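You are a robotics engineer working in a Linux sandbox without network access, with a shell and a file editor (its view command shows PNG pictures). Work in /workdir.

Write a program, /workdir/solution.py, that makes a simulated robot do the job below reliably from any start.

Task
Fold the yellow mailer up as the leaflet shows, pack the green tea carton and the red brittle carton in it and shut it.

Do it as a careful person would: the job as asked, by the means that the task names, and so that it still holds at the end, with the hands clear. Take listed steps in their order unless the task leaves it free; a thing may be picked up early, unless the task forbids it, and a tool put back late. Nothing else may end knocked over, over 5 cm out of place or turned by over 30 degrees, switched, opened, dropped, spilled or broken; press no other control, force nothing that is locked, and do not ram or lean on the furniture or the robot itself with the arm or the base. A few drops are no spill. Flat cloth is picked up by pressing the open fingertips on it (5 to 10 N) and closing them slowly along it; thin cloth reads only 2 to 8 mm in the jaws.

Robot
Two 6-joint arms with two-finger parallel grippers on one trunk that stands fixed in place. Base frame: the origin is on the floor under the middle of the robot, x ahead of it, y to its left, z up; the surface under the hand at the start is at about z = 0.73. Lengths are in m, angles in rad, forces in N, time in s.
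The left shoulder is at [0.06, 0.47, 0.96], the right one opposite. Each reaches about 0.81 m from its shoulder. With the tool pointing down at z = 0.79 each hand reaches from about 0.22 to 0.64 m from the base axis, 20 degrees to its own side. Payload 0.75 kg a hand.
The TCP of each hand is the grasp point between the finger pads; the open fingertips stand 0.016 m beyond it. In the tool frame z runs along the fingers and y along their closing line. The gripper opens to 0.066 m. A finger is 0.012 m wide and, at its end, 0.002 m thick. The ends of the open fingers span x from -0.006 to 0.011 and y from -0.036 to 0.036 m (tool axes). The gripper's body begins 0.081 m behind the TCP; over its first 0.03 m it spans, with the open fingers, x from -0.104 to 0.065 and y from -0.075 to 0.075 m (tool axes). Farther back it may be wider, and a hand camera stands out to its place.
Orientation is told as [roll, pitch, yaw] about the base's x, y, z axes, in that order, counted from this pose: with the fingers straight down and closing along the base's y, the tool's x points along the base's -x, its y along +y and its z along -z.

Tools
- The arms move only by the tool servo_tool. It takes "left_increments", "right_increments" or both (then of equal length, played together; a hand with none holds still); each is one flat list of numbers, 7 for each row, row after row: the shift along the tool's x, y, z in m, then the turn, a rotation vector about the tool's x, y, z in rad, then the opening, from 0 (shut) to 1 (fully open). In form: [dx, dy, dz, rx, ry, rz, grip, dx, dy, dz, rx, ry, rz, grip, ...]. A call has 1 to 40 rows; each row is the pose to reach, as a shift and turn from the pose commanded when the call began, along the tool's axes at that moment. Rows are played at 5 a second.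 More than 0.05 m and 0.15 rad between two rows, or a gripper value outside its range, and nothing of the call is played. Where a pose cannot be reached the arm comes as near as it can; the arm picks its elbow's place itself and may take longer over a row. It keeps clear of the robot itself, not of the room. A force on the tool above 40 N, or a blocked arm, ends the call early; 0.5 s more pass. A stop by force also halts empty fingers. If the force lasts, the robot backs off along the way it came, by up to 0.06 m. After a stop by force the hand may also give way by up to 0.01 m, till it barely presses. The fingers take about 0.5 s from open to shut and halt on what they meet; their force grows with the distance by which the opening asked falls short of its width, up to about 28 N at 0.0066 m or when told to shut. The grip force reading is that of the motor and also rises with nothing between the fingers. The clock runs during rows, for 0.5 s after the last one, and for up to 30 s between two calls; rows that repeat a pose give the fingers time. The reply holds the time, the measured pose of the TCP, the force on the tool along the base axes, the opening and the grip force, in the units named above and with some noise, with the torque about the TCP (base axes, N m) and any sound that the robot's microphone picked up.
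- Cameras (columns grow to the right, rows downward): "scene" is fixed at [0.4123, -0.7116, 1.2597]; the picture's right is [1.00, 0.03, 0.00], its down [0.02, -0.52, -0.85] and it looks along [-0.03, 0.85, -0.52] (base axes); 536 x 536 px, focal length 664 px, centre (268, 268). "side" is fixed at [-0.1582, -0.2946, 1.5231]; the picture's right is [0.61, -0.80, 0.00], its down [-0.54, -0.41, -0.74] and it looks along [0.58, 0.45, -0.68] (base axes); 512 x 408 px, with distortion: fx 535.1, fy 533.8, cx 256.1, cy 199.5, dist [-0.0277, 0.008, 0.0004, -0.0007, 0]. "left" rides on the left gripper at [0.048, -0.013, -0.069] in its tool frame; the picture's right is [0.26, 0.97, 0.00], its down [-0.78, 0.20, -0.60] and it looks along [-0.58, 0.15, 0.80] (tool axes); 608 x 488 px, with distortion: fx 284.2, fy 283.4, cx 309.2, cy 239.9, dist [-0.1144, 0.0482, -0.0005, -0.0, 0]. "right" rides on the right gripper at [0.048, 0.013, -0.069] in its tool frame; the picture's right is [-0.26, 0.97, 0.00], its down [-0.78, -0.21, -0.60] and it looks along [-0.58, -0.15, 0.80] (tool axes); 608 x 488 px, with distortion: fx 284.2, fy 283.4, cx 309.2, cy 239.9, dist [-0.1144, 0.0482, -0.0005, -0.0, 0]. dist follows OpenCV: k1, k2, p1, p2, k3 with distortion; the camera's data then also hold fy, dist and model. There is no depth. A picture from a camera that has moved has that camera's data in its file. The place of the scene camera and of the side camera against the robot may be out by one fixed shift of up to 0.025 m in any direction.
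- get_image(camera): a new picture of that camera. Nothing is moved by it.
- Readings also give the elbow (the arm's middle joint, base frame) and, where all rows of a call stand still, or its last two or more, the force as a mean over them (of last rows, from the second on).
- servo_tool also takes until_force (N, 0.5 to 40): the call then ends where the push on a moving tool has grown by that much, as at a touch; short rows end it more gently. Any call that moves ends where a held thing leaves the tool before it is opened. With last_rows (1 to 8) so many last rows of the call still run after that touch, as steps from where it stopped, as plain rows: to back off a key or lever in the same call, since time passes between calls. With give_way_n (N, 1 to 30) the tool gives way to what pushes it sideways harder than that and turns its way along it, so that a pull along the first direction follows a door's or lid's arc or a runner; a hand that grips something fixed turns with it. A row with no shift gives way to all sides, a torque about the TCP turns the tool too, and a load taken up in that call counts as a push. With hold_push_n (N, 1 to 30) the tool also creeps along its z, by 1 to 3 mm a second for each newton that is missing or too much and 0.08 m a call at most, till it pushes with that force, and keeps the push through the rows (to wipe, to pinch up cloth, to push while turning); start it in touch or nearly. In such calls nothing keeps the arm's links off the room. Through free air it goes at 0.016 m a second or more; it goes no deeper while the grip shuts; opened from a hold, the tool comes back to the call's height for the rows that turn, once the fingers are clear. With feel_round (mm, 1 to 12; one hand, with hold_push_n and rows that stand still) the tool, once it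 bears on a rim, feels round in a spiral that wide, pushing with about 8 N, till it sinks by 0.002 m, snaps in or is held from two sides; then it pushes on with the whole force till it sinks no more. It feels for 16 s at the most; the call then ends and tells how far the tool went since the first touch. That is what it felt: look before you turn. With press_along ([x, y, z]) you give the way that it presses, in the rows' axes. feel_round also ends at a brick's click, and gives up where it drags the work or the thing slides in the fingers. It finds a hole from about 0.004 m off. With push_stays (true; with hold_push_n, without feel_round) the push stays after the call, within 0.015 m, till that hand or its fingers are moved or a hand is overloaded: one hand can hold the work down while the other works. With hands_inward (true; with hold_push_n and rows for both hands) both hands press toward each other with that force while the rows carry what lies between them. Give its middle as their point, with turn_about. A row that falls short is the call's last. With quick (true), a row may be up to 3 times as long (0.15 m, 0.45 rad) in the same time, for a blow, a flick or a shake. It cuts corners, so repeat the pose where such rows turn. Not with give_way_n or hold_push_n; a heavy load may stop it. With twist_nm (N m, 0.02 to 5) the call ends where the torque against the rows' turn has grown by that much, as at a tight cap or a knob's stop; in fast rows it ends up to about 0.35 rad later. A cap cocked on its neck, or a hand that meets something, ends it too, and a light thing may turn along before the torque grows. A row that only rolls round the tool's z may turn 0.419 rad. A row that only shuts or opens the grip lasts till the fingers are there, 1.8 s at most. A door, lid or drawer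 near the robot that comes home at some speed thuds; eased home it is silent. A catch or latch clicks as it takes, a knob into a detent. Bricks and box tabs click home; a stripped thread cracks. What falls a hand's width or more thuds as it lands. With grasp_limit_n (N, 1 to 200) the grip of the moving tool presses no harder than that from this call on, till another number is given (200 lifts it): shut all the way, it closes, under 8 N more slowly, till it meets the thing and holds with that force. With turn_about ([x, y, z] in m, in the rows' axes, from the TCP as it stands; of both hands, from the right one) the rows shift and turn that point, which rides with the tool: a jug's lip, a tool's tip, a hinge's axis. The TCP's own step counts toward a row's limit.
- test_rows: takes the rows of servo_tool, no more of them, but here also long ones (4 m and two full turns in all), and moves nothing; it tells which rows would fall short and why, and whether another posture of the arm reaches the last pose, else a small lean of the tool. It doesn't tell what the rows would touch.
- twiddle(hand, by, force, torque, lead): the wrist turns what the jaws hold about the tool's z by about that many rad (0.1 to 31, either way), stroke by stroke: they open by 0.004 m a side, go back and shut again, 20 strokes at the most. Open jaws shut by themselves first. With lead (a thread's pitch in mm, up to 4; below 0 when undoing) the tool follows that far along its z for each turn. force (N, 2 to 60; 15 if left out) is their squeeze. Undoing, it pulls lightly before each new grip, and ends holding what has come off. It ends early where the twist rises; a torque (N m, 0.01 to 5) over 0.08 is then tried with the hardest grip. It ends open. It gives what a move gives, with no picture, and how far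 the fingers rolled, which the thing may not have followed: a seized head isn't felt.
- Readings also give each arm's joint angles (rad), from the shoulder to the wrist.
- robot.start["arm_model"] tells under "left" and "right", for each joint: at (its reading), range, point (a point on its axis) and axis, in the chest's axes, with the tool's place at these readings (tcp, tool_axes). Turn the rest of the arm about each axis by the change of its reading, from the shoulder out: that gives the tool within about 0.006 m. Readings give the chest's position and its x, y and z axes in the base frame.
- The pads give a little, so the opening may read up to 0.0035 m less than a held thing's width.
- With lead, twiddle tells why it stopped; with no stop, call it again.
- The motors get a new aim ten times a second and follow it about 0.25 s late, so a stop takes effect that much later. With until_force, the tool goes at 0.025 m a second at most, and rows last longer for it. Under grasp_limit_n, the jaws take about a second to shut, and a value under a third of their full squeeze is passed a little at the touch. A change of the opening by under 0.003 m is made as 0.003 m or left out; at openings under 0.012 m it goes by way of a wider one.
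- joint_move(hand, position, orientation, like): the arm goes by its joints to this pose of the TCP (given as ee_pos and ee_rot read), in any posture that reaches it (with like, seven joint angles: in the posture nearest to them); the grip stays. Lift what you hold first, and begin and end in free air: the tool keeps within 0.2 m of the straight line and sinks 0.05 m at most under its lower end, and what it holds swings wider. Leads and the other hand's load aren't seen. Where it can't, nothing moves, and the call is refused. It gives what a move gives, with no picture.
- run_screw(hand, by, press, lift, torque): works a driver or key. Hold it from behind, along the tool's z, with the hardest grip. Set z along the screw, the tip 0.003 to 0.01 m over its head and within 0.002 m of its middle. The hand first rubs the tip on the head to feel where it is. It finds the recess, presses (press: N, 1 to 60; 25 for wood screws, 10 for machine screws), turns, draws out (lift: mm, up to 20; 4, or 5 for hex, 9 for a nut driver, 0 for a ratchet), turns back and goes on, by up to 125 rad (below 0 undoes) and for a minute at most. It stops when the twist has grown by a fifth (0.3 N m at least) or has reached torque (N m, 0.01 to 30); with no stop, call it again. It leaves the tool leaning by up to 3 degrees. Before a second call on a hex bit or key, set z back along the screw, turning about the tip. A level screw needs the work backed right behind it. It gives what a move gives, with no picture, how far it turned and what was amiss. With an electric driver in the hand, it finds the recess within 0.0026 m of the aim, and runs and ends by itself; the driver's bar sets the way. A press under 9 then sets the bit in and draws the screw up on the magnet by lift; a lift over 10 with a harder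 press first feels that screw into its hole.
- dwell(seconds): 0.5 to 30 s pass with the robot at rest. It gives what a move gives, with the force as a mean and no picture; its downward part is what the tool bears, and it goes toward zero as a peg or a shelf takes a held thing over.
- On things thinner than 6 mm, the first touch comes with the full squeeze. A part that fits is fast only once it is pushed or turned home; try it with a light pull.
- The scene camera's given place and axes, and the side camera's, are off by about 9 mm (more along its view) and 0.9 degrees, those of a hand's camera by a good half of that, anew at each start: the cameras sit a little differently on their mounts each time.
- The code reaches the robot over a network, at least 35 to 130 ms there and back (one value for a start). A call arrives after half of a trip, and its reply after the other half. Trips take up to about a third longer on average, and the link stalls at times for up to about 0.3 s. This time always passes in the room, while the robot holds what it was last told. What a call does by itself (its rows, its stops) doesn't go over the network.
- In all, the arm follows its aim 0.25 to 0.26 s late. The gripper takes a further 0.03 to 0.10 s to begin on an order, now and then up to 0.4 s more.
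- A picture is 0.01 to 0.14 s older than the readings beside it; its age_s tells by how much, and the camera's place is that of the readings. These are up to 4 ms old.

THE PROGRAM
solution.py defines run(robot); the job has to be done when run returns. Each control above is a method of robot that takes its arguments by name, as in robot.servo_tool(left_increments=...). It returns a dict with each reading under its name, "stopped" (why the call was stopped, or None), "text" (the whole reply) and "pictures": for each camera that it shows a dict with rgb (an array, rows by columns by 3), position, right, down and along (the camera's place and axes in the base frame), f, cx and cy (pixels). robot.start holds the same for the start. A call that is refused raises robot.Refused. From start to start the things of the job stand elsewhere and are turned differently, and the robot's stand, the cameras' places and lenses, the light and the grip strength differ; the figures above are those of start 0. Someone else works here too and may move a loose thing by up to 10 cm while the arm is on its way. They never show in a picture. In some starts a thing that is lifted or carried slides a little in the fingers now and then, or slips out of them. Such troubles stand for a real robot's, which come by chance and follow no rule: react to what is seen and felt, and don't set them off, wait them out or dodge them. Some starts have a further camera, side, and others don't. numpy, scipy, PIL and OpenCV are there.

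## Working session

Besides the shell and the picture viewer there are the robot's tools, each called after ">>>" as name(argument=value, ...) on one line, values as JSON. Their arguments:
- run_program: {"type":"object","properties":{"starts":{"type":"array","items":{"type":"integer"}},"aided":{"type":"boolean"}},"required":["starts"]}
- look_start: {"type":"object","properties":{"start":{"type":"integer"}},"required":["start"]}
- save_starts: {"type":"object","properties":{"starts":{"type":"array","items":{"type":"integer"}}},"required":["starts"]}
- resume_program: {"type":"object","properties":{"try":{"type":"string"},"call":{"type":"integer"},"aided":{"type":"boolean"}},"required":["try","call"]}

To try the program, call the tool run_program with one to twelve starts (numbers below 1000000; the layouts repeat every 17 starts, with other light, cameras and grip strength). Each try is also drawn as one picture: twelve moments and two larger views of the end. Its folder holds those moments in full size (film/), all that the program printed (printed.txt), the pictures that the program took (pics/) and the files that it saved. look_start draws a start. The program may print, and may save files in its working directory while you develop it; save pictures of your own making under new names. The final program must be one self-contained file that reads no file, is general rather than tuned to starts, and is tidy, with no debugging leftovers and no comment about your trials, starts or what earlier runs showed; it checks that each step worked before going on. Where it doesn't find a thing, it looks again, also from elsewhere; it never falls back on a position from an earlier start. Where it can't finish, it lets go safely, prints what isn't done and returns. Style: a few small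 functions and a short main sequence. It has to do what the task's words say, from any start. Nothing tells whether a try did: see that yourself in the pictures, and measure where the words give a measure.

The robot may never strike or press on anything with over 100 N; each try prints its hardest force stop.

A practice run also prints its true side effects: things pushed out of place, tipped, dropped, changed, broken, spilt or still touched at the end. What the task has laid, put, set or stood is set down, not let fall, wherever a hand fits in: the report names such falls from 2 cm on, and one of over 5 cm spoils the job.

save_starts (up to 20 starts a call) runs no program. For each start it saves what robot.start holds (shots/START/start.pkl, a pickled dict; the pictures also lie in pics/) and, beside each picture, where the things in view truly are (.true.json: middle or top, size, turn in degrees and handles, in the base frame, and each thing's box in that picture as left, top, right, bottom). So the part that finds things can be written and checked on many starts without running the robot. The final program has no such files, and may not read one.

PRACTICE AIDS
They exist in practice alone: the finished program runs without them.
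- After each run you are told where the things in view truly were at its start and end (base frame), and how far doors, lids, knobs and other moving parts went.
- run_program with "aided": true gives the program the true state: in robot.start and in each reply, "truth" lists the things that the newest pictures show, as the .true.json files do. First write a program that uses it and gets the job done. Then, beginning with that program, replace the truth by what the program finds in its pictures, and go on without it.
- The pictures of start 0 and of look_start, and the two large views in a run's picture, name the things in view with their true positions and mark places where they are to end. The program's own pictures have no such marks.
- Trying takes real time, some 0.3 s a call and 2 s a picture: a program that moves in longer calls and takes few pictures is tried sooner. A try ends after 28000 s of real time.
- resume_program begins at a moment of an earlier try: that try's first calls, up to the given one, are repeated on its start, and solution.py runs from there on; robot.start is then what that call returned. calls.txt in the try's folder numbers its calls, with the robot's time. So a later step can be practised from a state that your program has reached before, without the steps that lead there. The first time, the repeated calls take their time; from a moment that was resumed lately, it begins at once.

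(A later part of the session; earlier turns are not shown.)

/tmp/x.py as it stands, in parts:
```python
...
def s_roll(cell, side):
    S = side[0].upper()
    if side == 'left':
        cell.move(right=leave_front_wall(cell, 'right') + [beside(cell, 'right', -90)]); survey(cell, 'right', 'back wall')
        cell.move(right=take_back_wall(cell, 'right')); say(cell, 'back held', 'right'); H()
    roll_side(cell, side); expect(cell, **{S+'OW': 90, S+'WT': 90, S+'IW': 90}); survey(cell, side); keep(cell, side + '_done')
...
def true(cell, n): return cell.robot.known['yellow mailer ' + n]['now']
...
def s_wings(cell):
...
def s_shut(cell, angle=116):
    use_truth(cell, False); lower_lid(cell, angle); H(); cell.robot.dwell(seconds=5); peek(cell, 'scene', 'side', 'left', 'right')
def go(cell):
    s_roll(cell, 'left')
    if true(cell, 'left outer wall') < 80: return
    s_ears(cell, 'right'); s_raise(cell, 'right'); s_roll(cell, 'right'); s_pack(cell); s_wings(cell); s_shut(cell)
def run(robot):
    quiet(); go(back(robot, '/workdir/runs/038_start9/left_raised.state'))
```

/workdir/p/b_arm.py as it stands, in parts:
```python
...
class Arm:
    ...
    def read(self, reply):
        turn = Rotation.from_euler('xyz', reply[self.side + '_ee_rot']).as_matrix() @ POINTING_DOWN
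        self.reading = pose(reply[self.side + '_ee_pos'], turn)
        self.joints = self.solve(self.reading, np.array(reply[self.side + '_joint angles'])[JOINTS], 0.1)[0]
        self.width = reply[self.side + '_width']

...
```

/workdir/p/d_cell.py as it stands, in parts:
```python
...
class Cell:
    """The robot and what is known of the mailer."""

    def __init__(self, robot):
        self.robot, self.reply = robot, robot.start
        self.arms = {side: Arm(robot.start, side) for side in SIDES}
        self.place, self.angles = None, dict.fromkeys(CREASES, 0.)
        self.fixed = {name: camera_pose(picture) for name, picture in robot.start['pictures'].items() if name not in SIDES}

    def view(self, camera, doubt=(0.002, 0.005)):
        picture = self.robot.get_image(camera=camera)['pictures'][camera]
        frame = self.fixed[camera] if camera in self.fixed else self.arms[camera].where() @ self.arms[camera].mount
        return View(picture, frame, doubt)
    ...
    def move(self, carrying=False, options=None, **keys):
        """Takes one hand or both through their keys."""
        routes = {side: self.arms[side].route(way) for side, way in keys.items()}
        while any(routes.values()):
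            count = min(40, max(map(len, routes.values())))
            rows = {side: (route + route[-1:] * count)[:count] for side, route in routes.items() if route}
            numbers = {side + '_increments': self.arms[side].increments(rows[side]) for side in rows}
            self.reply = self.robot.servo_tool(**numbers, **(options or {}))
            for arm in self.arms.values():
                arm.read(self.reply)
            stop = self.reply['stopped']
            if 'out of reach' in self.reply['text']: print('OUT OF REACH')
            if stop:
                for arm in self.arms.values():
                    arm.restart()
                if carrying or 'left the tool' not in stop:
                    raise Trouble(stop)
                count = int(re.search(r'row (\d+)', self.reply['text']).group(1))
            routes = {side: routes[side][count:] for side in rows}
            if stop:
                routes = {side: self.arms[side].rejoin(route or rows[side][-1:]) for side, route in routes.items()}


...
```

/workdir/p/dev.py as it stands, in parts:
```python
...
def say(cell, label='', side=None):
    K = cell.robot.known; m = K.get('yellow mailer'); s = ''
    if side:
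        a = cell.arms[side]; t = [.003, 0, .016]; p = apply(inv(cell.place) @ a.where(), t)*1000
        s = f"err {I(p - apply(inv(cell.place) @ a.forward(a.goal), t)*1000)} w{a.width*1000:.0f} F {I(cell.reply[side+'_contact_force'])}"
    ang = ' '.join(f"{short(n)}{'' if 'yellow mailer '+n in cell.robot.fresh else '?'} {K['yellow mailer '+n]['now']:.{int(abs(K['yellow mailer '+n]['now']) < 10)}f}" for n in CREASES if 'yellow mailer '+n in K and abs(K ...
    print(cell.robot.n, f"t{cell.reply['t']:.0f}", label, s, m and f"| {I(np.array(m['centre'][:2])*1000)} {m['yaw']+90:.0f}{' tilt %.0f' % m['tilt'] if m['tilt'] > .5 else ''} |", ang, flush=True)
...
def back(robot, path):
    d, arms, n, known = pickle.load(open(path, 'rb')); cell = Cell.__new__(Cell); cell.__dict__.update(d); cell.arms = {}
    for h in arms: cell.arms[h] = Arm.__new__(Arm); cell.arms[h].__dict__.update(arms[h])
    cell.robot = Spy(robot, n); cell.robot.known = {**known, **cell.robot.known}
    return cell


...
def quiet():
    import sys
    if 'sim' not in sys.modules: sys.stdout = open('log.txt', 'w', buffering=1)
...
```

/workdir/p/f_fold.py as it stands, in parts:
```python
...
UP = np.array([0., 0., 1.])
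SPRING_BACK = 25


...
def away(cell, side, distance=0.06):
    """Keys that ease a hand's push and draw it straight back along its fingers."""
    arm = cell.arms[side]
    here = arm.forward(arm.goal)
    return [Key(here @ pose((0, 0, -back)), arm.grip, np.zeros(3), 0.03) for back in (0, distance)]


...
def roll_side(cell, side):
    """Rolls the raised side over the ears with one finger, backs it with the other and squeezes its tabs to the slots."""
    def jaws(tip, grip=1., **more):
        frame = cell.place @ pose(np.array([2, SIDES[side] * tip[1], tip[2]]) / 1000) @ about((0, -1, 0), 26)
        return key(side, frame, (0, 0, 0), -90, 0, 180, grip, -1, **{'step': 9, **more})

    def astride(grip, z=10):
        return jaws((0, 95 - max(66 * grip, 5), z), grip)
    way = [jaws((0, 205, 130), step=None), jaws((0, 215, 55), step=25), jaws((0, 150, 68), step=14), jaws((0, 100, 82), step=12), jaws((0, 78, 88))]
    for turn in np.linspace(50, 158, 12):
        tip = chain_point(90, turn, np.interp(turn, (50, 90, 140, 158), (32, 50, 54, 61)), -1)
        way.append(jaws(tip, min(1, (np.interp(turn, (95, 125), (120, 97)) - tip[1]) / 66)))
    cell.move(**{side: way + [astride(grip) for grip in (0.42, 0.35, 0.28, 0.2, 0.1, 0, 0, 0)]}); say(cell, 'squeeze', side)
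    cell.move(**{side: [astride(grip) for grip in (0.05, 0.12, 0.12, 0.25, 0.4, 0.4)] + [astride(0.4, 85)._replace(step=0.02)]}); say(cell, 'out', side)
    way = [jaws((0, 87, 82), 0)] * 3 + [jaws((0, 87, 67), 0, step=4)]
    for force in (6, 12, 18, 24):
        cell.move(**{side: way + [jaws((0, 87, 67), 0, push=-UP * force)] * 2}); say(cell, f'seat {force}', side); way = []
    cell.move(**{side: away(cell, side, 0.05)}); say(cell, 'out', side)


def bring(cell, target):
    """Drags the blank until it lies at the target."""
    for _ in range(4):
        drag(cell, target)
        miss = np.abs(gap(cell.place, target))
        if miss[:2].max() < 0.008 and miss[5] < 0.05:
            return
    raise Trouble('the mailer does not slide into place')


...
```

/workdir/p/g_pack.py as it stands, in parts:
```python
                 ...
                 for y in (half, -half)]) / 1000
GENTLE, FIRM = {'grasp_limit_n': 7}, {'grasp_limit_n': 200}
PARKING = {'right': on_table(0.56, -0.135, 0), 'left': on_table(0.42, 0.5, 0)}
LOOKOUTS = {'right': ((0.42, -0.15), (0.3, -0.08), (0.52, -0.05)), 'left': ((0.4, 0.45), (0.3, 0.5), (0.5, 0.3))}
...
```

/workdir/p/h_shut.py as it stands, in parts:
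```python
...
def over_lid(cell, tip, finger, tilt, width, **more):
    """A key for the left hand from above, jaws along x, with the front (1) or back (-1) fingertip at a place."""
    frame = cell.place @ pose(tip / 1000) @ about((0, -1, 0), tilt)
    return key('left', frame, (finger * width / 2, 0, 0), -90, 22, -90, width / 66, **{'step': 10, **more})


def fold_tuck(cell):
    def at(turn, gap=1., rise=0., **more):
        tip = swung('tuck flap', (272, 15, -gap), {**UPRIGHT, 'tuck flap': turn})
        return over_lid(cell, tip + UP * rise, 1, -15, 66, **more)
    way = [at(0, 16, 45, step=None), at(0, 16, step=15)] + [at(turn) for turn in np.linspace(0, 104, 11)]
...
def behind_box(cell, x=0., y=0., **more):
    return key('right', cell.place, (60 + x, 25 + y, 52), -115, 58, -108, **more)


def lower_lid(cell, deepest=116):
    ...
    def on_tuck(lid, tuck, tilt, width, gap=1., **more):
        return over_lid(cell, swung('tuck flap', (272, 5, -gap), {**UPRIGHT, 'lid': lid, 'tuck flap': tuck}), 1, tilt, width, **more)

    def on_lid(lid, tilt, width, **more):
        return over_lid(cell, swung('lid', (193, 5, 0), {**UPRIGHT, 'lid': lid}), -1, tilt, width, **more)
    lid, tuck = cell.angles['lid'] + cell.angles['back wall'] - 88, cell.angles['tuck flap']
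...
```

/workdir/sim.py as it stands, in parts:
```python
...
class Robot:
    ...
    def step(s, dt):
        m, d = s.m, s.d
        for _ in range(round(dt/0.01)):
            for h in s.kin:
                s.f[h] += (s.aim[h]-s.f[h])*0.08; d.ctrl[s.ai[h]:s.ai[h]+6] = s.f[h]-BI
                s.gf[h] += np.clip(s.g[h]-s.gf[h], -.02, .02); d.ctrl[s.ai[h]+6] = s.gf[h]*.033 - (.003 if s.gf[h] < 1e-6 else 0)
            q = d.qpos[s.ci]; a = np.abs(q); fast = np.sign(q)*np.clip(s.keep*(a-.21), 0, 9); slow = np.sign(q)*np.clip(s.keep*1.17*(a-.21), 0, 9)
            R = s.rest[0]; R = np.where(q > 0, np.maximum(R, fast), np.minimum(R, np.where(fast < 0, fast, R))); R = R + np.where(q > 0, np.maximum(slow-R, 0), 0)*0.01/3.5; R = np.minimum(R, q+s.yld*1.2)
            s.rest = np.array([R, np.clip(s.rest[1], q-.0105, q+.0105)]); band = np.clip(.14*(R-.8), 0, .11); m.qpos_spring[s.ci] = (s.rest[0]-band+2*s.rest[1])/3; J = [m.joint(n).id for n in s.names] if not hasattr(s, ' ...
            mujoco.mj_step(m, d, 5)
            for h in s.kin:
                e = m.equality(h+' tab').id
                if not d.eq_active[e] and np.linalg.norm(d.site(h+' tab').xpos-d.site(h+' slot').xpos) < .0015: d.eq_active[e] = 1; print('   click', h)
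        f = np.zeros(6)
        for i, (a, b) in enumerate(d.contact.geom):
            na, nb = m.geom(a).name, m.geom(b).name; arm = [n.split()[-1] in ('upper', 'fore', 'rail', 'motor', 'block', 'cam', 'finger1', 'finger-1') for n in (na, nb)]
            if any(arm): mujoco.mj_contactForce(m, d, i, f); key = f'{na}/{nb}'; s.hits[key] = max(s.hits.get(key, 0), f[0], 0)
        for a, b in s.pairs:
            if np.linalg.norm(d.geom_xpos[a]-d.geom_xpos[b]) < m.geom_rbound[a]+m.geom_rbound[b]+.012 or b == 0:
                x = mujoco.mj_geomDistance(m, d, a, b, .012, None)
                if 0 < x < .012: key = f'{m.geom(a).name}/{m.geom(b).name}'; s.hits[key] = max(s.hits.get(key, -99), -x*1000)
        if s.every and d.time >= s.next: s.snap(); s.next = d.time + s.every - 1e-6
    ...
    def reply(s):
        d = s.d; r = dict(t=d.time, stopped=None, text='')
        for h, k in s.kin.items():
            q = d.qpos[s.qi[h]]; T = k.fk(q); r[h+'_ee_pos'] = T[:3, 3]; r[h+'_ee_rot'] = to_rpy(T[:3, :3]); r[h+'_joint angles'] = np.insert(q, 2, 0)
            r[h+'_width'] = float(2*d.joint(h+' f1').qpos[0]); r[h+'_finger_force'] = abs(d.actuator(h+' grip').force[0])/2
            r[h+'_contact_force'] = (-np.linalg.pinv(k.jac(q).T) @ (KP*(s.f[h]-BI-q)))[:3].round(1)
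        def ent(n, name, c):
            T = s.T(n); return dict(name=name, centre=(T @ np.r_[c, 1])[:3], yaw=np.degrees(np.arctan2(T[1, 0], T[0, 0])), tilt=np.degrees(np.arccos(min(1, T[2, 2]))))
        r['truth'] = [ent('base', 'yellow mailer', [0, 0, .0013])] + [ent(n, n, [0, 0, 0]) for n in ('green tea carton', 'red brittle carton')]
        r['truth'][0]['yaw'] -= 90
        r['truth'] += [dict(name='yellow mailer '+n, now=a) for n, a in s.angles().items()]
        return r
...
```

View /workdir/runs/041_start9/film.png

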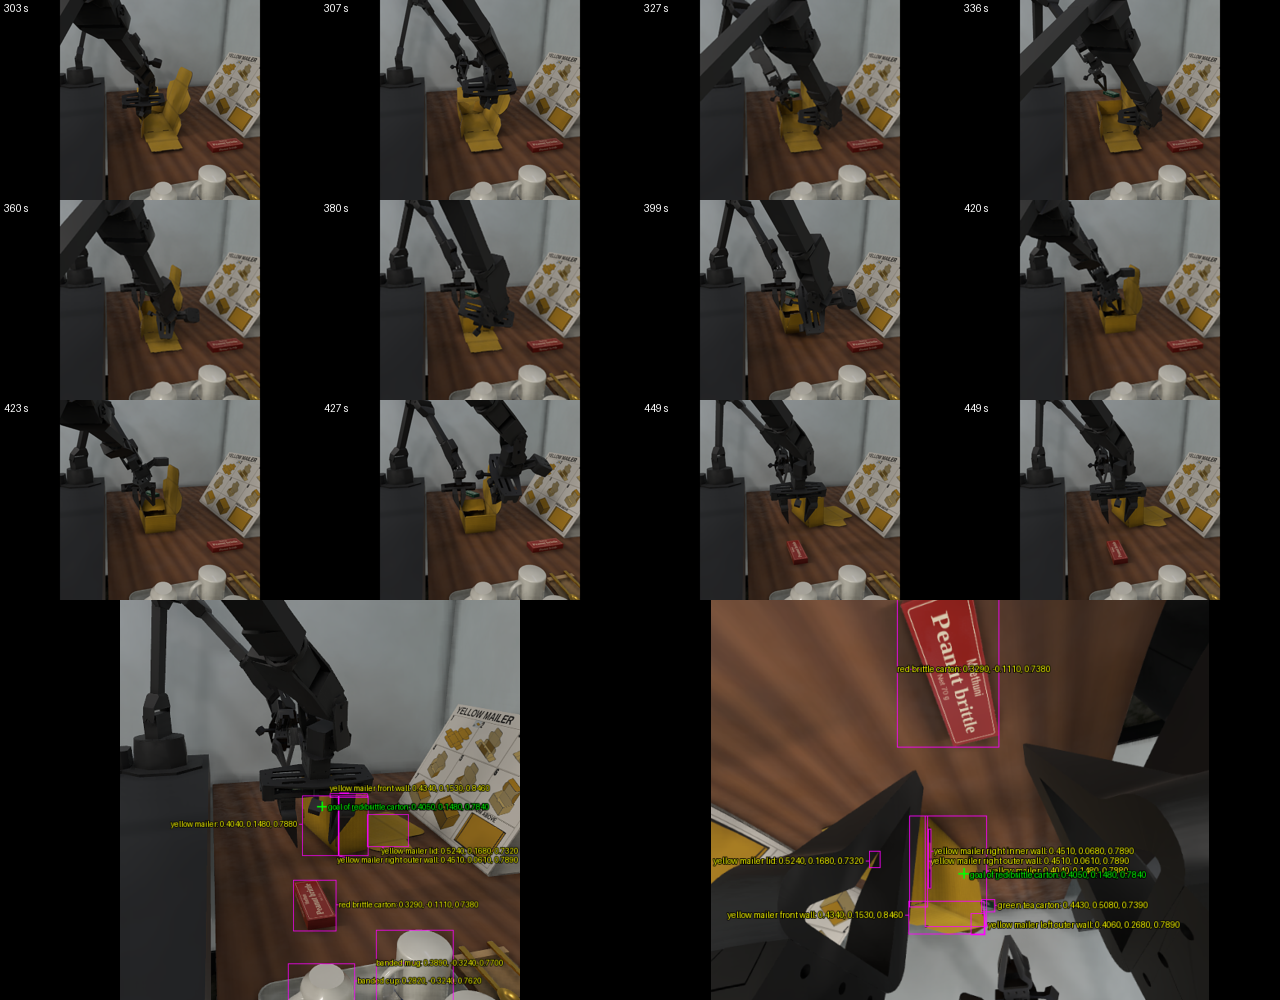

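```bash
cd /workdir && python3 - <<'E'
s = open('p/f_fold.py').read()
a = s.index("    cell.move(**{side: way + [astride(grip) for grip in (0.42"); b = s.index('def bring')
s = s[:a] + '''    cell.move(**{side: way + [astride(grip) for grip in (0.42, 0.35, 0.28)]})
    clicks = cell.clicks
    for _ in range(3):
        cell.move(options=FIRM, **{side: [astride(grip) for grip in (0.2, 0.1, 0, 0, 0)]}); say(cell, 'squeeze', side)
        cell.move(options=LIGHT, **{side: [astride(0)] * 3}); say(cell, 'light', side)
        cell.move(**{side: [astride(0)._replace(push=-UP * force) for force in (8, 14, 20, 20, 10, 0)]}); say(cell, 'slid', side)
        if cell.clicks > clicks:
            break
    cell.move(options=FIRM, **{side: [astride(grip) for grip in (0.25, 0.4, 0.4)] + [astride(0.4, 85)._replace(step=0.02)]}); say(cell, 'out', side)
    way = [jaws((0, 87, 82), 0)] * 3 + [jaws((0, 87, 67), 0, step=4)] + [jaws((0, 87, 67), 0, push=-UP * 20)] * 3
    cell.move(**{side: way + away(cell, side, 0)[:0] + [jaws((0, 87, 67), 0), jaws((0, 87, 125), 0, step=20)]}); say(cell, 'seated', side)


'''.replace(" + away(cell, side, 0)[:0]", "") + s[b:]
s = s.replace("def astride(grip, z=10)", "def astride(grip, z=12)").replace("SPRING_BACK = 25\n", "LIGHT, GENTLE, FIRM = ({'grasp_limit_n': force} for force in (4, 7, 200))\n")
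open('p/f_fold.py', 'w').write(s)
s = open('p/g_pack.py').read().replace("GENTLE, FIRM = {'grasp_limit_n': 7}, {'grasp_limit_n': 200}\n", ""); open('p/g_pack.py', 'w').write(s)
s = open('p/d_cell.py').read()
s = s.replace('''    """The robot and what is known of the mailer."""
''', '''    """The robot and what is known of the mailer."""

    clicks = 0
''').replace("            stop = self.reply['stopped']\n", "            self.clicks += self.reply['text'].count('click')\n            stop = self.reply['stopped']\n")
open('p/d_cell.py', 'w').write(s)
s = open('sim.py').read()
s = s.replace("d.eq_active[e] = 1; print('   click', h)", "d.eq_active[e] = 1; s.heard = 'heard: click, click'").replace("r = dict(t=d.time, stopped=None, text='')", "r = dict(t=d.time, stopped=None, text=s.__dict__.pop('heard', ''))")
open('sim.py', 'w').write(s)
s = open('p/x18.py').read()
s = s.replace("    if true(cell, 'left outer wall') < 80: return\n", "    if not cell.clicks: return\n").replace("s_roll(cell, 'right'); s_pack", "s_roll(cell, 'right')\n    if cell.clicks < 3: return\n    s_pack")
open('p/x18.py', 'w').write(s)
E
cat p/x13.py p/x18.py > /tmp/x.py; python3 rep.py /tmp/x.py "load('raised'); s_roll(cell,'left')" | cut -c1-200; ./mkp p/x13.py p/x18.py
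```

```text
5   SEE 146 0.60 377,121,-1 moved 2,-3,-1 vs 0,-2,0 
6 t14 back held err 1,0,0 w2 F 15,10,2 | 375,122 1 | FW 85 BW 86 LFE 88 LBE 88 LOW 47 LWT 7.9 LIW 1.9
   HITS FW/r.f 26 BW/r.f 29
9 t27 squeeze err 2,0,2 w7 F -3,5,-1 | 372,121 2 | LOW 90 LWT 82 LIW 100
TEXT 10 ['heard: click, click']
10 t29 light err 2,0,2 w9 F -2,4,0 | 372,121 2 | LWT 84 LIW 97
11 t31 slid err 1,0,1 w9 F -1,3,-3 | 372,121 2 | LWT 91 LIW 90
12 t33 out err 0,0,0 w26 F 1,1,-10 | 372,121 2 | LWT 89
13 t37 seated err 0,0,0 w-2 F -1,-2,-9 | 372,121 2 | LWT 91
17   SEE 48 0.48 370,121,2 moved -7,0,3 vs -2,0,0 BW 70(86) LBE 81(89)
   HITS BW/r.f 27 LIW/l.f 28 RBE/r.f 5 l.block/TF ~4mm l.block/lid ~2mm LOW/l.f 29 l.block/LLW ~2mm l.cam/FW ~5mm l.cam/LFE ~7mm l.cam/LWT ~6mm l.cam/LIW ~7mm l.cam/LOW ~6mm LWT/l.f 11
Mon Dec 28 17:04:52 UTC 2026
```

>>> resume_program(try="038_start9", call=146, aided=true)

```text
start 9: the program crashed; ended at 507 s after 108 calls; force stops 0; side effects: gift box lid is still touched; picture: runs/042_start9/film.png
truly, at the start (base frame, m): yellow mailer middle [0.336, 0.109, 0.731], turned -79.0 degrees; green tea carton middle [0.443, 0.508, 0.739], turned 117.0 degrees; yellow mailer inside top [0.34, 0.11, 0.733], turned -79.0 degrees; red brittle carton middle [0.402, -0.184, 0.738], turned 43.0 degrees; yellow mailer right front ear middle [0.272, -0.02, 0.731], turned to -0.0 degrees (shut 90.0, open 0.0); yellow mailer right outer wall middle [0.361, -0.014, 0.731], turned to -0.0 degrees (shut 90.0, open 0.0); yellow mailer front wall middle [0.249, 0.093, 0.731], turned to 0.0 degrees (shut 90.0, open 0.0); yellow mailer right wall top middle [0.367, -0.049, 0.731], turned to 0.0 degrees (shut 90.0, open 0.0); yellow mailer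 right inner wall middle [0.374, -0.084, 0.731], turned to 0.0 degrees (shut 90.0, open 0.0); yellow mailer right back ear middle [0.444, 0.013, 0.731], turned to 0.0 degrees (shut 90.0, open 0.0); yellow mailer back wall middle [0.424, 0.127, 0.731], turned to -0.0 degrees (shut 90.0, open 0.0); yellow mailer left front ear middle [0.228, 0.206, 0.731], turned to -0.0 degrees (shut 90.0, open 0.0); yellow mailer left inner wall middle [0.299, 0.303, 0.731], turned to 0.0 degrees (shut 90.0, open 0.0); yellow mailer left outer wall middle [0.312, 0.233, 0.731], turned to -0.0 degrees (shut 90.0, open 0.0); yellow mailer left wall top middle [0.305, 0.268, 0.731], turned to 0.0 degrees (shut 90.0, open 0.0); yellow mailer right lid wing middle [0.53, 0.039, 0.731], turned to 0.0 degrees (shut 90.0, open 0.0)
truly, at the end (base frame, m): yellow mailer middle [0.37, 0.058, 0.731], turned -87.0 degrees; green tea carton middle [0.364, 0.067, 0.742], turned 93.0 degrees; yellow mailer inside top [0.374, 0.059, 0.733], turned -87.0 degrees; red brittle carton middle [0.356, 0.06, 0.76], turned 90.0 degrees; yellow mailer right lid wing middle [0.434, -0.044, 0.852], turned to 0.0 degrees (shut 90.0, open 0.0); yellow mailer lid middle [0.428, 0.062, 0.851], turned to 0.2 degrees (shut 90.0, open 0.0); yellow mailer right wall top middle [0.375, -0.032, 0.796], turned to 93.9 degrees (shut 90.0, open 0.0); yellow mailer tuck flap middle [0.429, 0.062, 0.935], turned to 0.0 degrees (shut 90.0, open 0.0); yellow mailer right back ear middle [0.407, -0.03, 0.763], turned to 89.5 degrees (shut 90.0, open 0.0); yellow mailer right inner wall middle [0.375, -0.028, 0.764], turned to 85.5 degrees (shut 90.0, open 0.0); yellow mailer right outer wall middle [0.375, -0.035, 0.764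], turned to 89.6 degrees (shut 90.0, open 0.0); yellow mailer back wall middle [0.427, 0.062, 0.764], turned to 89.2 degrees (shut 90.0, open 0.0); yellow mailer right front ear middle [0.343, -0.033, 0.763], turned to 89.5 degrees (shut 90.0, open 0.0); yellow mailer left lid wing middle [0.421, 0.167, 0.852], turned to 1.1 degrees (shut 90.0, open 0.0); yellow mailer front wall middle [0.313, 0.055, 0.764], turned to 89.2 degrees (shut 90.0, open 0.0); yellow mailer left wall top middle [0.365, 0.148, 0.797], turned to 80.4 degrees (shut 90.0, open 0.0)
truly, parts that move: yellow mailer right front ear turns from 90 (shut) to 0 (open) degrees: -0 at the start, -17 to 153.5 on the way, 89.5 at the end; yellow mailer right outer wall turns from 90 (shut) to 0 (open) degrees: -0 at the start, -0 to 90.4 on the way, 89.6 at the end; yellow mailer front wall turns from 90 (shut) to 0 (open) degrees: 0 at the start, 0 to 90.2 on the way, 89.2 at the end; yellow mailer right wall top turns from 90 (shut) to 0 (open) degrees: 0 at the start, 0 to 95.3 on the way, 93.9 at the end; yellow mailer right inner wall turns from 90 (shut) to 0 (open) degrees: 0 at the start, 0 to 109.8 on the way, 85.5 at the end; yellow mailer right back ear turns from 90 (shut) to 0 (open) degrees: 0 at the start, -1 to 150.6 on the way, 89.5 at the end; yellow mailer back wall turns from 90 (shut) to 0 (open) degrees: -0 at the start, -0 to 89.4 on the way, 89.2 at the end; yellow mailer left front ear turns from 90 (shut) to 0 (open) degrees: -0 at the start, -0 to 90.9 on the way, 89.5 at the end
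Traceback (most recent call last):
  File "solution.py", line 1295, in run
    quiet(); go(back(robot, '/workdir/runs/038_start9/left_raised.state'))
             ~~^^^^^^^^^^^^^^^^^^^^^^^^^^^^^^^^^^^^^^^^^^^^^^^^^^^^^^^^^^^
  File "solution.py", line 1293, in go
    s_pack(cell); s_wings(cell); s_shut(cell)
                  ~~~~~~~^^^^^^
  File "solution.py", line 1279, in s_wings
    fold_tuck(cell); cell.move(left=[key('left', cell.place, (60, 190, 240), -90, 45, -90, 1, step=None)]); H()
    ~~~~~~~~~^^^^^^
  File "solution.py", line 1105, in fold_tuck
    cell.move(left=way); say(cell, 'tuck', 'left')
    ~~~~~~~~~^^^^^^^^^^
  File "solution.py", line 574, in move
    routes = {side: self.arms[side].route(way) for side, way in keys.items()}
                    ~~~~~~~~~~~~~~~~~~~~~^^^^^
  File "solution.py", line 213, in route
    way = [joints, self.posture(key.pose)]
                   ~~~~~~~~~~~~^^^^^^^^^^
  File "solution.py", line 202, in posture
    raise Trouble(f'the {self.side} hand cannot reach {target[:3, 3].round(3)}')
<run_path>.Trouble: the left hand cannot reach [0.5 0.1 1. ]
```

```bash
cd /workdir && cat runs/042_start9/log.txt
```

```text
151   SEE 175 0.63 377,118,-2 moved 0,0,0 vs 3,-2,0 LWT 6(10) LIW 5(1) RFE -16
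152 t313 back held err -2,2,1 w2 F 9,7,3 | 371,118 -2 | FW 87 BW 87 LFE? 89 LBE? 92 LOW? 47 LWT 10 RFE -17
155 t328 squeeze err 3,-5,6 w8 F 0,1,0 | 369,117 -2 | LBE 90 LOW 90 LWT 72 LIW 108
156 t329 light err 3,-5,6 w9 F -1,2,0 | 369,117 -2 | 
TEXT 157 ['heard: click, click']
157 t331 slid err 0,-4,1 w9 F 2,-4,-7 | 368,117 -2 | LWT 80 LIW 100
158 t333 out err 1,0,2 w27 F 0,1,-5 | 368,117 -2 | 
159 t337 seated err 0,4,2 w0 F 0,1,-5 | 369,118 -2 | 
163   SEE 113 0.71 372,115,-2 moved -5,-3,0 vs 3,-3,0 BW 88 LWT 89(80) LIW 92(99)
STATE left_done at call 163
164 t344 let go  | 366,116 -1 | 
165 t352 pinch err 2,1,0 w2 F -1,-2,11 | 372,116 -2 | FW 89
167 t363 ear over err -3,2,1 w0 F -4,-5,4 | 372,116 -2 | RBE 151
168 t366 back err -1,4,1 w0 F 5,4,-6 | 372,116 -2 | RBE 87
170 t378 ear over err 4,0,3 w0 F -2,-6,4 | 372,116 -2 | RFE 154
171 t380 front err 1,1,2 w0 F 4,5,-7 | 372,116 -2 | RFE 89
175   SEE 130 0.60 375,115,-2 moved 2,0,0 vs 3,-1,0 LWT 89(80) LIW 92(99)
STATE right_ears at call 175
177 t386 lifted err -1,1,3 w66 F -5,-4,4 | 372,155 -2 tilt 6 | 
178 t388 down err -1,2,3 w66 F -5,-5,3 | 372,117 -1 | ROW 9.3 RWT 4.6 RIW 4.1
179 t396 up err 4,-3,3 w66 F -6,-10,4 | 372,117 -1 | RBE 90 ROW 90 RWT 28 RIW 12
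184   SEE 84 0.55 376,116,-1 moved 1,1,1 vs 4,-1,0 LWT 90(80) LIW 91(99) RBE 85(90) ROW 48(90) RWT 6(12) RIW 6(1)
STATE right_raised at call 184
187 t413 squeeze err 5,7,11 w20 F -2,-3,3 | 373,117 -1 | RWT 88 RIW 78
188 t414 light err 5,6,11 w21 F -2,-6,4 | 373,117 -1 | 
189 t417 slid err 1,6,3 w23 F 1,3,0 | 372,116 -2 | 
190 t418 squeeze err 1,0,4 w8 F -4,-8,3 | 372,116 -1 | RWT 70 RIW 110
191 t419 light err 1,0,4 w8 F -4,-8,3 | 372,116 -1 | 
192 t422 slid err 2,-1,3 w8 F -6,-13,3 | 372,116 -1 | RWT 76 RIW 104
193 t423 squeeze err 3,0,4 w8 F 0,1,3 | 373,116 -1 | 
194 t424 light err 3,0,4 w9 F -4,-7,2 | 373,116 -1 | 
TEXT 195 ['heard: click, click']
195 t426 slid err -2,-1,-6 w9 F 2,5,-4 | 372,116 -2 | BW 89 RWT 81 RIW 100
196 t428 out err 0,-2,-3 w26 F -1,0,-4 | 372,116 -2 | 
197 t432 seated err -1,-1,-5 w0 F -1,0,-4 | 372,115 -2 | RWT 94 RIW 85
201   SEE 120 0.61 376,114,-2 moved 0,-2,-1 vs 4,-1,0 LWT 89(80) LIW 89(99) RFE 85(90) RBE 82(90) RWT 96 RIW 89(85)
STATE right_done at call 201
209 t443 gripped err -3,2,-2 w41 F 1,0,2 | 372,115 -2 | 
     red 561,-130,730 0 true 557,-126,739 0 tilt 0
211 t448 set err -2,2,1 w41 F 0,0,2 | 372,115 -2 | 
     red 335,-115,730 90 true 329,-108,738 90 tilt 0
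218   SEE 172 0.66 358,61,0 moved 3,1,0 vs 4,-3,0 LWT 90(80) LIW 93(99) RFE 82(90) RBE 80(90) RWT 99(94) RIW 86
STATE box at call 218
229 t469 gripped err 0,-4,0 w43 F -1,0,4 | 354,64 0 | 
     gre 451,508,730 115 true 445,508,740 117 tilt 0
231 t477 set err 5,-2,5 w43 F -4,3,7 | 363,58 1 | BW 87 lid -5.4
     gre 351,61,733 90 true 356,72,742 90 tilt 0
238   SEE 188 0.69 366,62,0 moved 8,0,0 vs 4,-2,0 LWT 89(80) LIW 94(99) RFE 80(90) RBE 79(90) RWT 99(94) RIW 82(85)
245 t492 gripped err -2,2,1 w41 F -3,-3,2 | 362,64 0 | lid? -1.4
     red 332,-111,730 88 true 327,-108,739 89 tilt 0
247 t497 set err 0,0,2 w41 F -1,-2,4 | 370,60 3 | 
     red 359,62,752 90 true 355,60,760 90 tilt 0
253   SEE 211 0.71 373,57,3 moved 7,-5,3 vs 4,-1,0 LWT 89(80) LIW 95(99) RFE 81(90) RBE 80(90) RWT 99(94) RIW 82(86)
STATE packed at call 253
254 t507 lid held err -2,1,2 w2 F -6,-5,3 | 370,58 3 | BW 89
```

View /workdir/runs/042_start9/film.png

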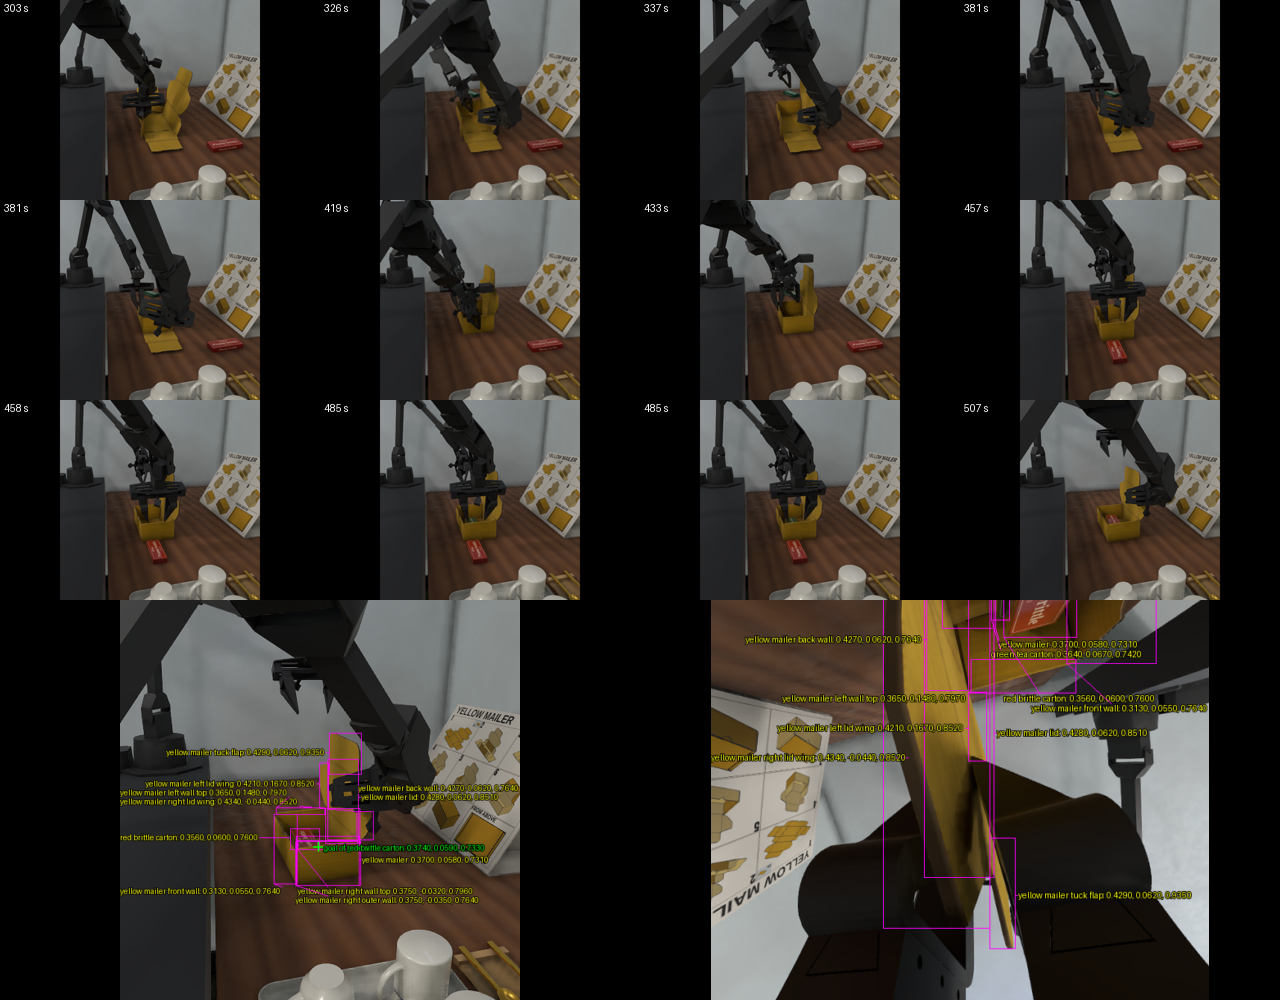

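```bash
cd /workdir
python3 rep.py /tmp/e.py "
load('wings')
for P in (on_table(.375,.057,3), on_table(.355,.06,0)):
 cell.place = P
 for lean in (22,35,45):
   out = []
   for tilt in (-15,-5,5):
    ks = []
    for turn,gap,rise in ((0,16,45),(0,16,0),(50,1,0),(104,1,0)):
      tip = swung('tuck flap', (272, 15, -gap), {**UPRIGHT, 'tuck flap': turn}) + UP*rise
      ks.append(key('left', P @ pose(tip/1000) @ about((0,-1,0),tilt), (33,0,0), -90, lean, -90, 1))
    out.append((tilt, margin(cell,'left',ks)))
   print(I(P[:2,3]*1000), lean, out)
 for tw, lean, y in ((-115,58,25),(-112,50,35),(-108,50,40),(-112,45,40)):
   print('  back', tw, lean, y, [margin(cell,'right',[key('right', P, (60+x,y+dy,52), tw, lean, -108)]) for x,dy in ((0,0),(14,10),(25,130))])
"
```

```text
Traceback (most recent call last):
  File "/workdir/rep.py", line 30, in <module>
    try: exec(sys.argv[2])
         ~~~~^^^^^^^^^^^^^
  File "<string>", line 12, in <module>
  File "/workdir/p/dev.py", line 67, in margin
    try: rows = arm.route([keys[0]._replace(step=None)] + keys[1:]); n = len(arm.route([keys[0]._replace(step=None)]))
                ~~~~~~~~~^^^^^^^^^^^^^^^^^^^^^^^^^^^^^^^^^^^^^^^^^^
  File "/workdir/p/b_arm.py", line 88, in route
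    way = [joints, self.posture(key.pose)]
                   ~~~~~~~~~~~~^^^^^^^^^^
  File "/workdir/p/b_arm.py", line 74, in posture
    joints, reached = self.solve(target, np.array([0.9, 0.5, 1.2, swing, 1.2, roll]))
                      ~~~~~~~~~~^^^^^^^^^^^^^^^^^^^^^^^^^^^^^^^^^^^^^^^^^^^^^^^^^^^^^
  File "/workdir/p/b_arm.py", line 63, in solve
    miss = gap(target, frame)
TypeError: 'int' object is not callable
```

```bash
cd /workdir && python3 rep.py /tmp/e.py "
load('wings')
for P in (on_table(.375,.057,3), on_table(.355,.06,0)):
 cell.place = P
 for lean in (22,35,45):
   out = []
   for tilt in (-15,-5,5):
    ks = []
    for turn,g,rise in ((0,16,45),(0,16,0),(50,1,0),(104,1,0)):
      tip = swung('tuck flap', (272, 15, -g), {**UPRIGHT, 'tuck flap': turn}) + UP*rise
      ks.append(key('left', P @ pose(tip/1000) @ about((0,-1,0),tilt), (33,0,0), -90, lean, -90, 1))
    out.append((tilt, margin(cell,'left',ks)))
   print(I(P[:2,3]*1000), lean, out)
 for tw, lean, y in ((-115,58,25),(-112,50,35),(-108,50,40),(-112,45,40)):
   print('  back', tw, lean, y, [margin(cell,'right',[key('right', P, (60+x,y+dy,52), tw, lean, -108)]) for x,dy in ((0,0),(14,10),(25,130))])
"
```

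```text
375,57 22 [(-15, None), (-5, '0.47j1'), (5, '0.61j1')]
375,57 35 [(-15, '0.49j1'), (-5, '0.60j1'), (5, '0.70j1')]
375,57 45 [(-15, '0.55j1'), (-5, '0.64j1'), (5, '0.73j1')]
  back -115 58 25 ['0.01j1', None, '0.17j1']
  back -112 50 35 ['0.12j1', '0.09j1', '0.27j1']
  back -108 50 40 ['0.18j1', '0.15j1', '0.31j1']
  back -112 45 40 ['0.14j1', '0.12j1', '0.30j1']
355,60 22 [(-15, '0.34j1'), (-5, '0.53j1'), (5, '0.66j1')]
355,60 35 [(-15, '0.52j1'), (-5, '0.63j1'), (5, '0.73j1')]
355,60 45 [(-15, '0.58j1'), (-5, '0.67j1'), (5, '0.76j1')]
  back -115 58 25 ['0.13j1', '0.11j1', '0.28j1']
  back -112 50 35 ['0.22j1', '0.20j1', '0.37j1']
  back -108 50 40 ['0.26j1', '0.25j1', '0.40j1']
  back -112 45 40 ['0.24j1', '0.23j1', '0.40j1']
```

```bash
cd /workdir && sed -i "s/(finger \* width \/ 2, 0, 0), -90, 22, -90/(finger * width \/ 2, 0, 0), -90, 33, -90/; s/(60 + x, 25 + y, 52), -115, 58, -108/(61 + x, 32 + y, 52), -112, 52, -108/; s/(272, 5, -gap)/(272, -8, -gap)/; s/(193, 5, 0)/(193, -8, 0)/; s/UP \* rise, 1, -15, 66/UP * rise, 1, -10, 66/" p/h_shut.py && sed -i "s/jaws((0, 87, /jaws((0, 86, /g" p/f_fold.py && cat > p/x19.py <<'E'
def run(robot):
    quiet(); cell = back(robot, '/workdir/runs/042_start9/packed.state'); s_wings(cell); s_shut(cell)
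E
cat p/x13.py p/x18.py > /tmp/x.py; python3 rep.py /tmp/x.py "load('packed'); s_wings(cell); save('wings'); s_shut(cell)" | cut -c1-200; ./mkp p/x13.py p/x18.py p/x19.py
```

```text
1 t174 lid held err 2,-1,0 w2 F -10,-10,6 | 349,62 1 | FW 86 BW 82 lid 8.4 LFE 89 LBE 89 LOW 89 LWT 91 LIW 89 RFE 89 RBE 89 ROW 89 RWT 90 RIW 89
   HITS RLW/r.f 0 lid/r.f 29
2 t178 tuck err 4,1,5 w66 F 1,3,11 | 348,63 2 | TF 98
   HITS lid/r.f 29 TF/l.f 4
5 t188 wing err 6,8,-1 w13 F -12,14,9 | 351,58 2 | TF 50 LLW 162
   HITS lid/r.f 28 LLW/l.f 5 lid/l.f 2
   HITS lid/l.f 5 lid/r.f 14 LLW/l.f 4 r.cam/RLW ~4mm
7 t197 wing err 6,-7,-2 w13 F -12,-16,7 | 347,56 2 | lid 4.5 RLW 166
   HITS lid/l.f 4 LLW/l.f 4 RLW/r.f 7 lid/r.f 2
8 t200 wings free  | 345,60 2 | lid 1.3 LLW 99 RLW 93
   HITS lid/l.f 2 lid/r.f 3 LLW/l.f 3 RLW/r.f 3
13   SEE 201 0.62 345,60,2 moved -7,-1,1 vs 0,0,0 LWT 103(90) LIW 83(89) RWT 94(90)
14 t205 backed err 2,-1,1 w-2 F 19,13,-6 | 336,65 1 | lid 3.9
15 t210 half err -5,-1,-1 w52 F 4,1,20 | 338,63 1 | lid 67 TF 109
16 t213 in err -7,-1,-2 w44 F -2,0,12 | 338,63 1 | lid 80 TF 102
17 t215 down err 1,-2,3 w66 F -10,9,10 | 335,65 0 | FW 81 lid 98 TF 80
18 t221 pressed err -1,-1,-1 w66 F -6,5,11 | 332,65 0 | lid 102 TF 76
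19 t224 off err 0,0,0 w66 F -12,11,3 | 330,66 -0 | lid 95 TF 81
20 t226 clear  | 328,67 -1 | 
   HITS r.cam/mugs ~5mm lid/r.f 2 r.rail/RLW ~11mm r.rail/lid ~12mm TF/l.f 5 BW/r.f 6 lid/l.f 13 FW/l.f 1
25 t226 peek  | 322,68 -2 | 
   HITS r.cam/mugs ~4mm
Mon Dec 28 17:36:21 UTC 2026
```

```bash
cd /workdir && sed -i "s/(61 + x, 32 + y, 52), -112/(61 + x, 32 + y, 52 + y \/ 3), -112/" p/h_shut.py && ./mkp p/x13.py p/x18.py p/x19.py
```

```text
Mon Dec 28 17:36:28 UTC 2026
```

>>> resume_program(try="042_start9", call=253, aided=true)

```text
start 9: the program ran to its end; ended at 567 s after 25 calls; force stops 0; side effects: gift box right side is still touched; picture: runs/043_start9/film.png
truly, at the start (base frame, m): yellow mailer middle [0.336, 0.109, 0.731], turned -79.0 degrees; green tea carton middle [0.443, 0.508, 0.739], turned 117.0 degrees; yellow mailer inside top [0.34, 0.11, 0.733], turned -79.0 degrees; red brittle carton middle [0.402, -0.184, 0.738], turned 43.0 degrees; yellow mailer right front ear middle [0.272, -0.02, 0.731], turned to -0.0 degrees (shut 90.0, open 0.0); yellow mailer right outer wall middle [0.361, -0.014, 0.731], turned to -0.0 degrees (shut 90.0, open 0.0); yellow mailer front wall middle [0.249, 0.093, 0.731], turned to 0.0 degrees (shut 90.0, open 0.0); yellow mailer right wall top middle [0.367, -0.049, 0.731], turned to 0.0 degrees (shut 90.0, open 0.0); yellow mailer right inner wall middle [0.374, -0.084, 0.731], turned to 0.0 degrees (shut 90.0, open 0.0); yellow mailer right back ear middle [0.444, 0.013, 0.731], turned to 0.0 degrees (shut 90.0, open 0.0); yellow mailer back wall middle [0.424, 0.127, 0.731], turned to -0.0 degrees (shut 90.0, open 0.0); yellow mailer left front ear middle [0.228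, 0.206, 0.731], turned to -0.0 degrees (shut 90.0, open 0.0); yellow mailer left inner wall middle [0.299, 0.303, 0.731], turned to 0.0 degrees (shut 90.0, open 0.0); yellow mailer left outer wall middle [0.312, 0.233, 0.731], turned to -0.0 degrees (shut 90.0, open 0.0); yellow mailer left wall top middle [0.305, 0.268, 0.731], turned to 0.0 degrees (shut 90.0, open 0.0); yellow mailer right lid wing middle [0.53, 0.039, 0.731], turned to 0.0 degrees (shut 90.0, open 0.0)
truly, at the end (base frame, m): yellow mailer middle [0.243, 0.112, 0.732], turned -97.0 degrees; green tea carton middle [0.223, 0.121, 0.743], turned 83.0 degrees; red brittle carton middle [0.21, 0.119, 0.76], turned 83.0 degrees; yellow mailer lid middle [0.26, 0.11, 0.837], turned to 42.2 degrees (shut 90.0, open 0.0); yellow mailer right lid wing middle [0.248, 0.005, 0.837], turned to -1.3 degrees (shut 90.0, open 0.0); yellow mailer back wall middle [0.298, 0.106, 0.764], turned to 90.9 degrees (shut 90.0, open 0.0); yellow mailer tuck flap middle [0.204, 0.117, 0.898], turned to -0.9 degrees (shut 90.0, open 0.0); yellow mailer right wall top middle [0.232, 0.023, 0.796], turned to 94.9 degrees (shut 90.0, open 0.0); yellow mailer right outer wall middle [0.232, 0.019, 0.764], turned to 89.6 degrees (shut 90.0, open 0.0); yellow mailer left lid wing middle [0.274, 0.215, 0.838], turned to -3.2 degrees (shut 90.0, open 0.0); yellow mailer left wall top middle [0.253, 0.202, 0.797], turned to 87.2 degrees (shut 90.0, open 0.0); yellow mailer front wall middle [0.186, 0.119, 0.764], turned to 89.6 degrees (shut 90.0, open 0.0); yellow mailer left inner wall middle [0.253, 0.198, 0.765], turned to 92.2 degrees (shut 90.0, open 0.0); yellow mailer left outer wall middle [0.253, 0.205, 0.764], turned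 to 89.6 degrees (shut 90.0, open 0.0); yellow mailer left front ear middle [0.222, 0.205, 0.763], turned to 89.5 degrees (shut 90.0, open 0.0); banded mug middle [0.389, -0.324, 0.77], turned -174.0 degrees
truly, parts that move: yellow mailer right front ear turns from 90 (shut) to 0 (open) degrees: -0 at the start, -17 to 153.5 on the way, 89.5 at the end; yellow mailer right outer wall turns from 90 (shut) to 0 (open) degrees: -0 at the start, -0 to 90.4 on the way, 89.6 at the end; yellow mailer front wall turns from 90 (shut) to 0 (open) degrees: 0 at the start, 0 to 90.2 on the way, 89.6 at the end; yellow mailer right wall top turns from 90 (shut) to 0 (open) degrees: 0 at the start, 0 to 95.3 on the way, 94.9 at the end; yellow mailer right inner wall turns from 90 (shut) to 0 (open) degrees: 0 at the start, 0 to 109.8 on the way, 85.4 at the end; yellow mailer right back ear turns from 90 (shut) to 0 (open) degrees: 0 at the start, -1 to 150.6 on the way, 89.5 at the end; yellow mailer back wall turns from 90 (shut) to 0 (open) degrees: -0 at the start, -0 to 91.2 on the way, 90.9 at the end; yellow mailer left front ear turns from 90 (shut) to 0 (open) degrees: -0 at the start, -0 to 90.9 on the way, 89.5 at the end
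```

```bash
cd /workdir; cat runs/043_start9/log.txt; cat runs/043_start9/calls.txt | tail -27 | cut -c1-150
```

```text
254 t507 lid held err -1,1,2 w2 F -3,-2,3 | 370,58 3 | FW 89 BW 89 LFE? 90 LBE? 90 LOW? 90 LWT 80 LIW? 99 RFE 90 RBE 90 ROW 90 RWT 94 RIW 86
255 t512 tuck err 14,6,8 w65 F 6,0,8 | 369,59 10 | BW 91 lid 8.6 TF 8.4
258 t521 wing err 10,9,-1 w11 F -3,8,2 | 361,49 12 | lid -1.1 TF 1.3 LLW 7.7 RLW 2.8
260 t530 wing err -3,2,2 w12 F -8,-6,3 | 327,67 -1 | lid 1.3 LLW 3.7
261 t533 wings free  | 310,69 2 | 
266   SEE 95 0.50 314,69,3 moved -59,12,0 vs 4,0,0 lid 5(1) TF 50(1) LWT 89(80) LIW 95(99) LLW 89(4) RFE 75(90) RBE 77(90) RWT 102(94) RLW 98(1)
STATE wings at call 266
267 t540 backed err 3,1,5 w0 F 8,6,-2 | 302,112 8 | 
268 t546 half err 4,0,2 w53 F 1,0,3 | 259,104 -12 | lid 57 LWT 87 LLW -13 RLW -4.1
269 t548 in err 9,-1,9 w43 F 0,4,13 | 260,104 -12 | lid 72 LLW -23 RLW -14
270 t551 down err 21,-4,19 w65 F -1,10,18 | 250,106 -12 | TF -2.4
271 t556 pressed err 21,-4,19 w65 F 1,6,23 | 250,106 -12 | 
272 t559 off err 2,3,-1 w66 F -5,6,0 | 243,112 -7 | lid 42 LLW -3.2 RLW -1.3
273 t562 clear  | 243,112 -7 | 
278 t562 peek  | 243,112 -7 | LIW 92
252 501.5 s get_image
253 501.5 s get_image
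254 506.9 s servo_tool
255 511.5 s servo_tool
256 513.3 s servo_tool
257 514.8 s servo_tool
258 521.4 s servo_tool
259 524.2 s servo_tool
260 530.4 s servo_tool
261 533.0 s servo_tool
262 534.9 s servo_tool
263 535.0 s get_image
264 535.0 s get_image
265 535.1 s get_image
266 535.2 s get_image
267 539.6 s servo_tool
268 546.1 s servo_tool
269 547.7 s servo_tool
270 550.7 s servo_tool
271 556.3 s servo_tool
272 559.1 s servo_tool
273 561.5 s servo_tool
274 567.0 s dwell
275 567.0 s get_image
276 567.1 s get_image
277 567.1 s get_image
278 567.2 s get_image
```

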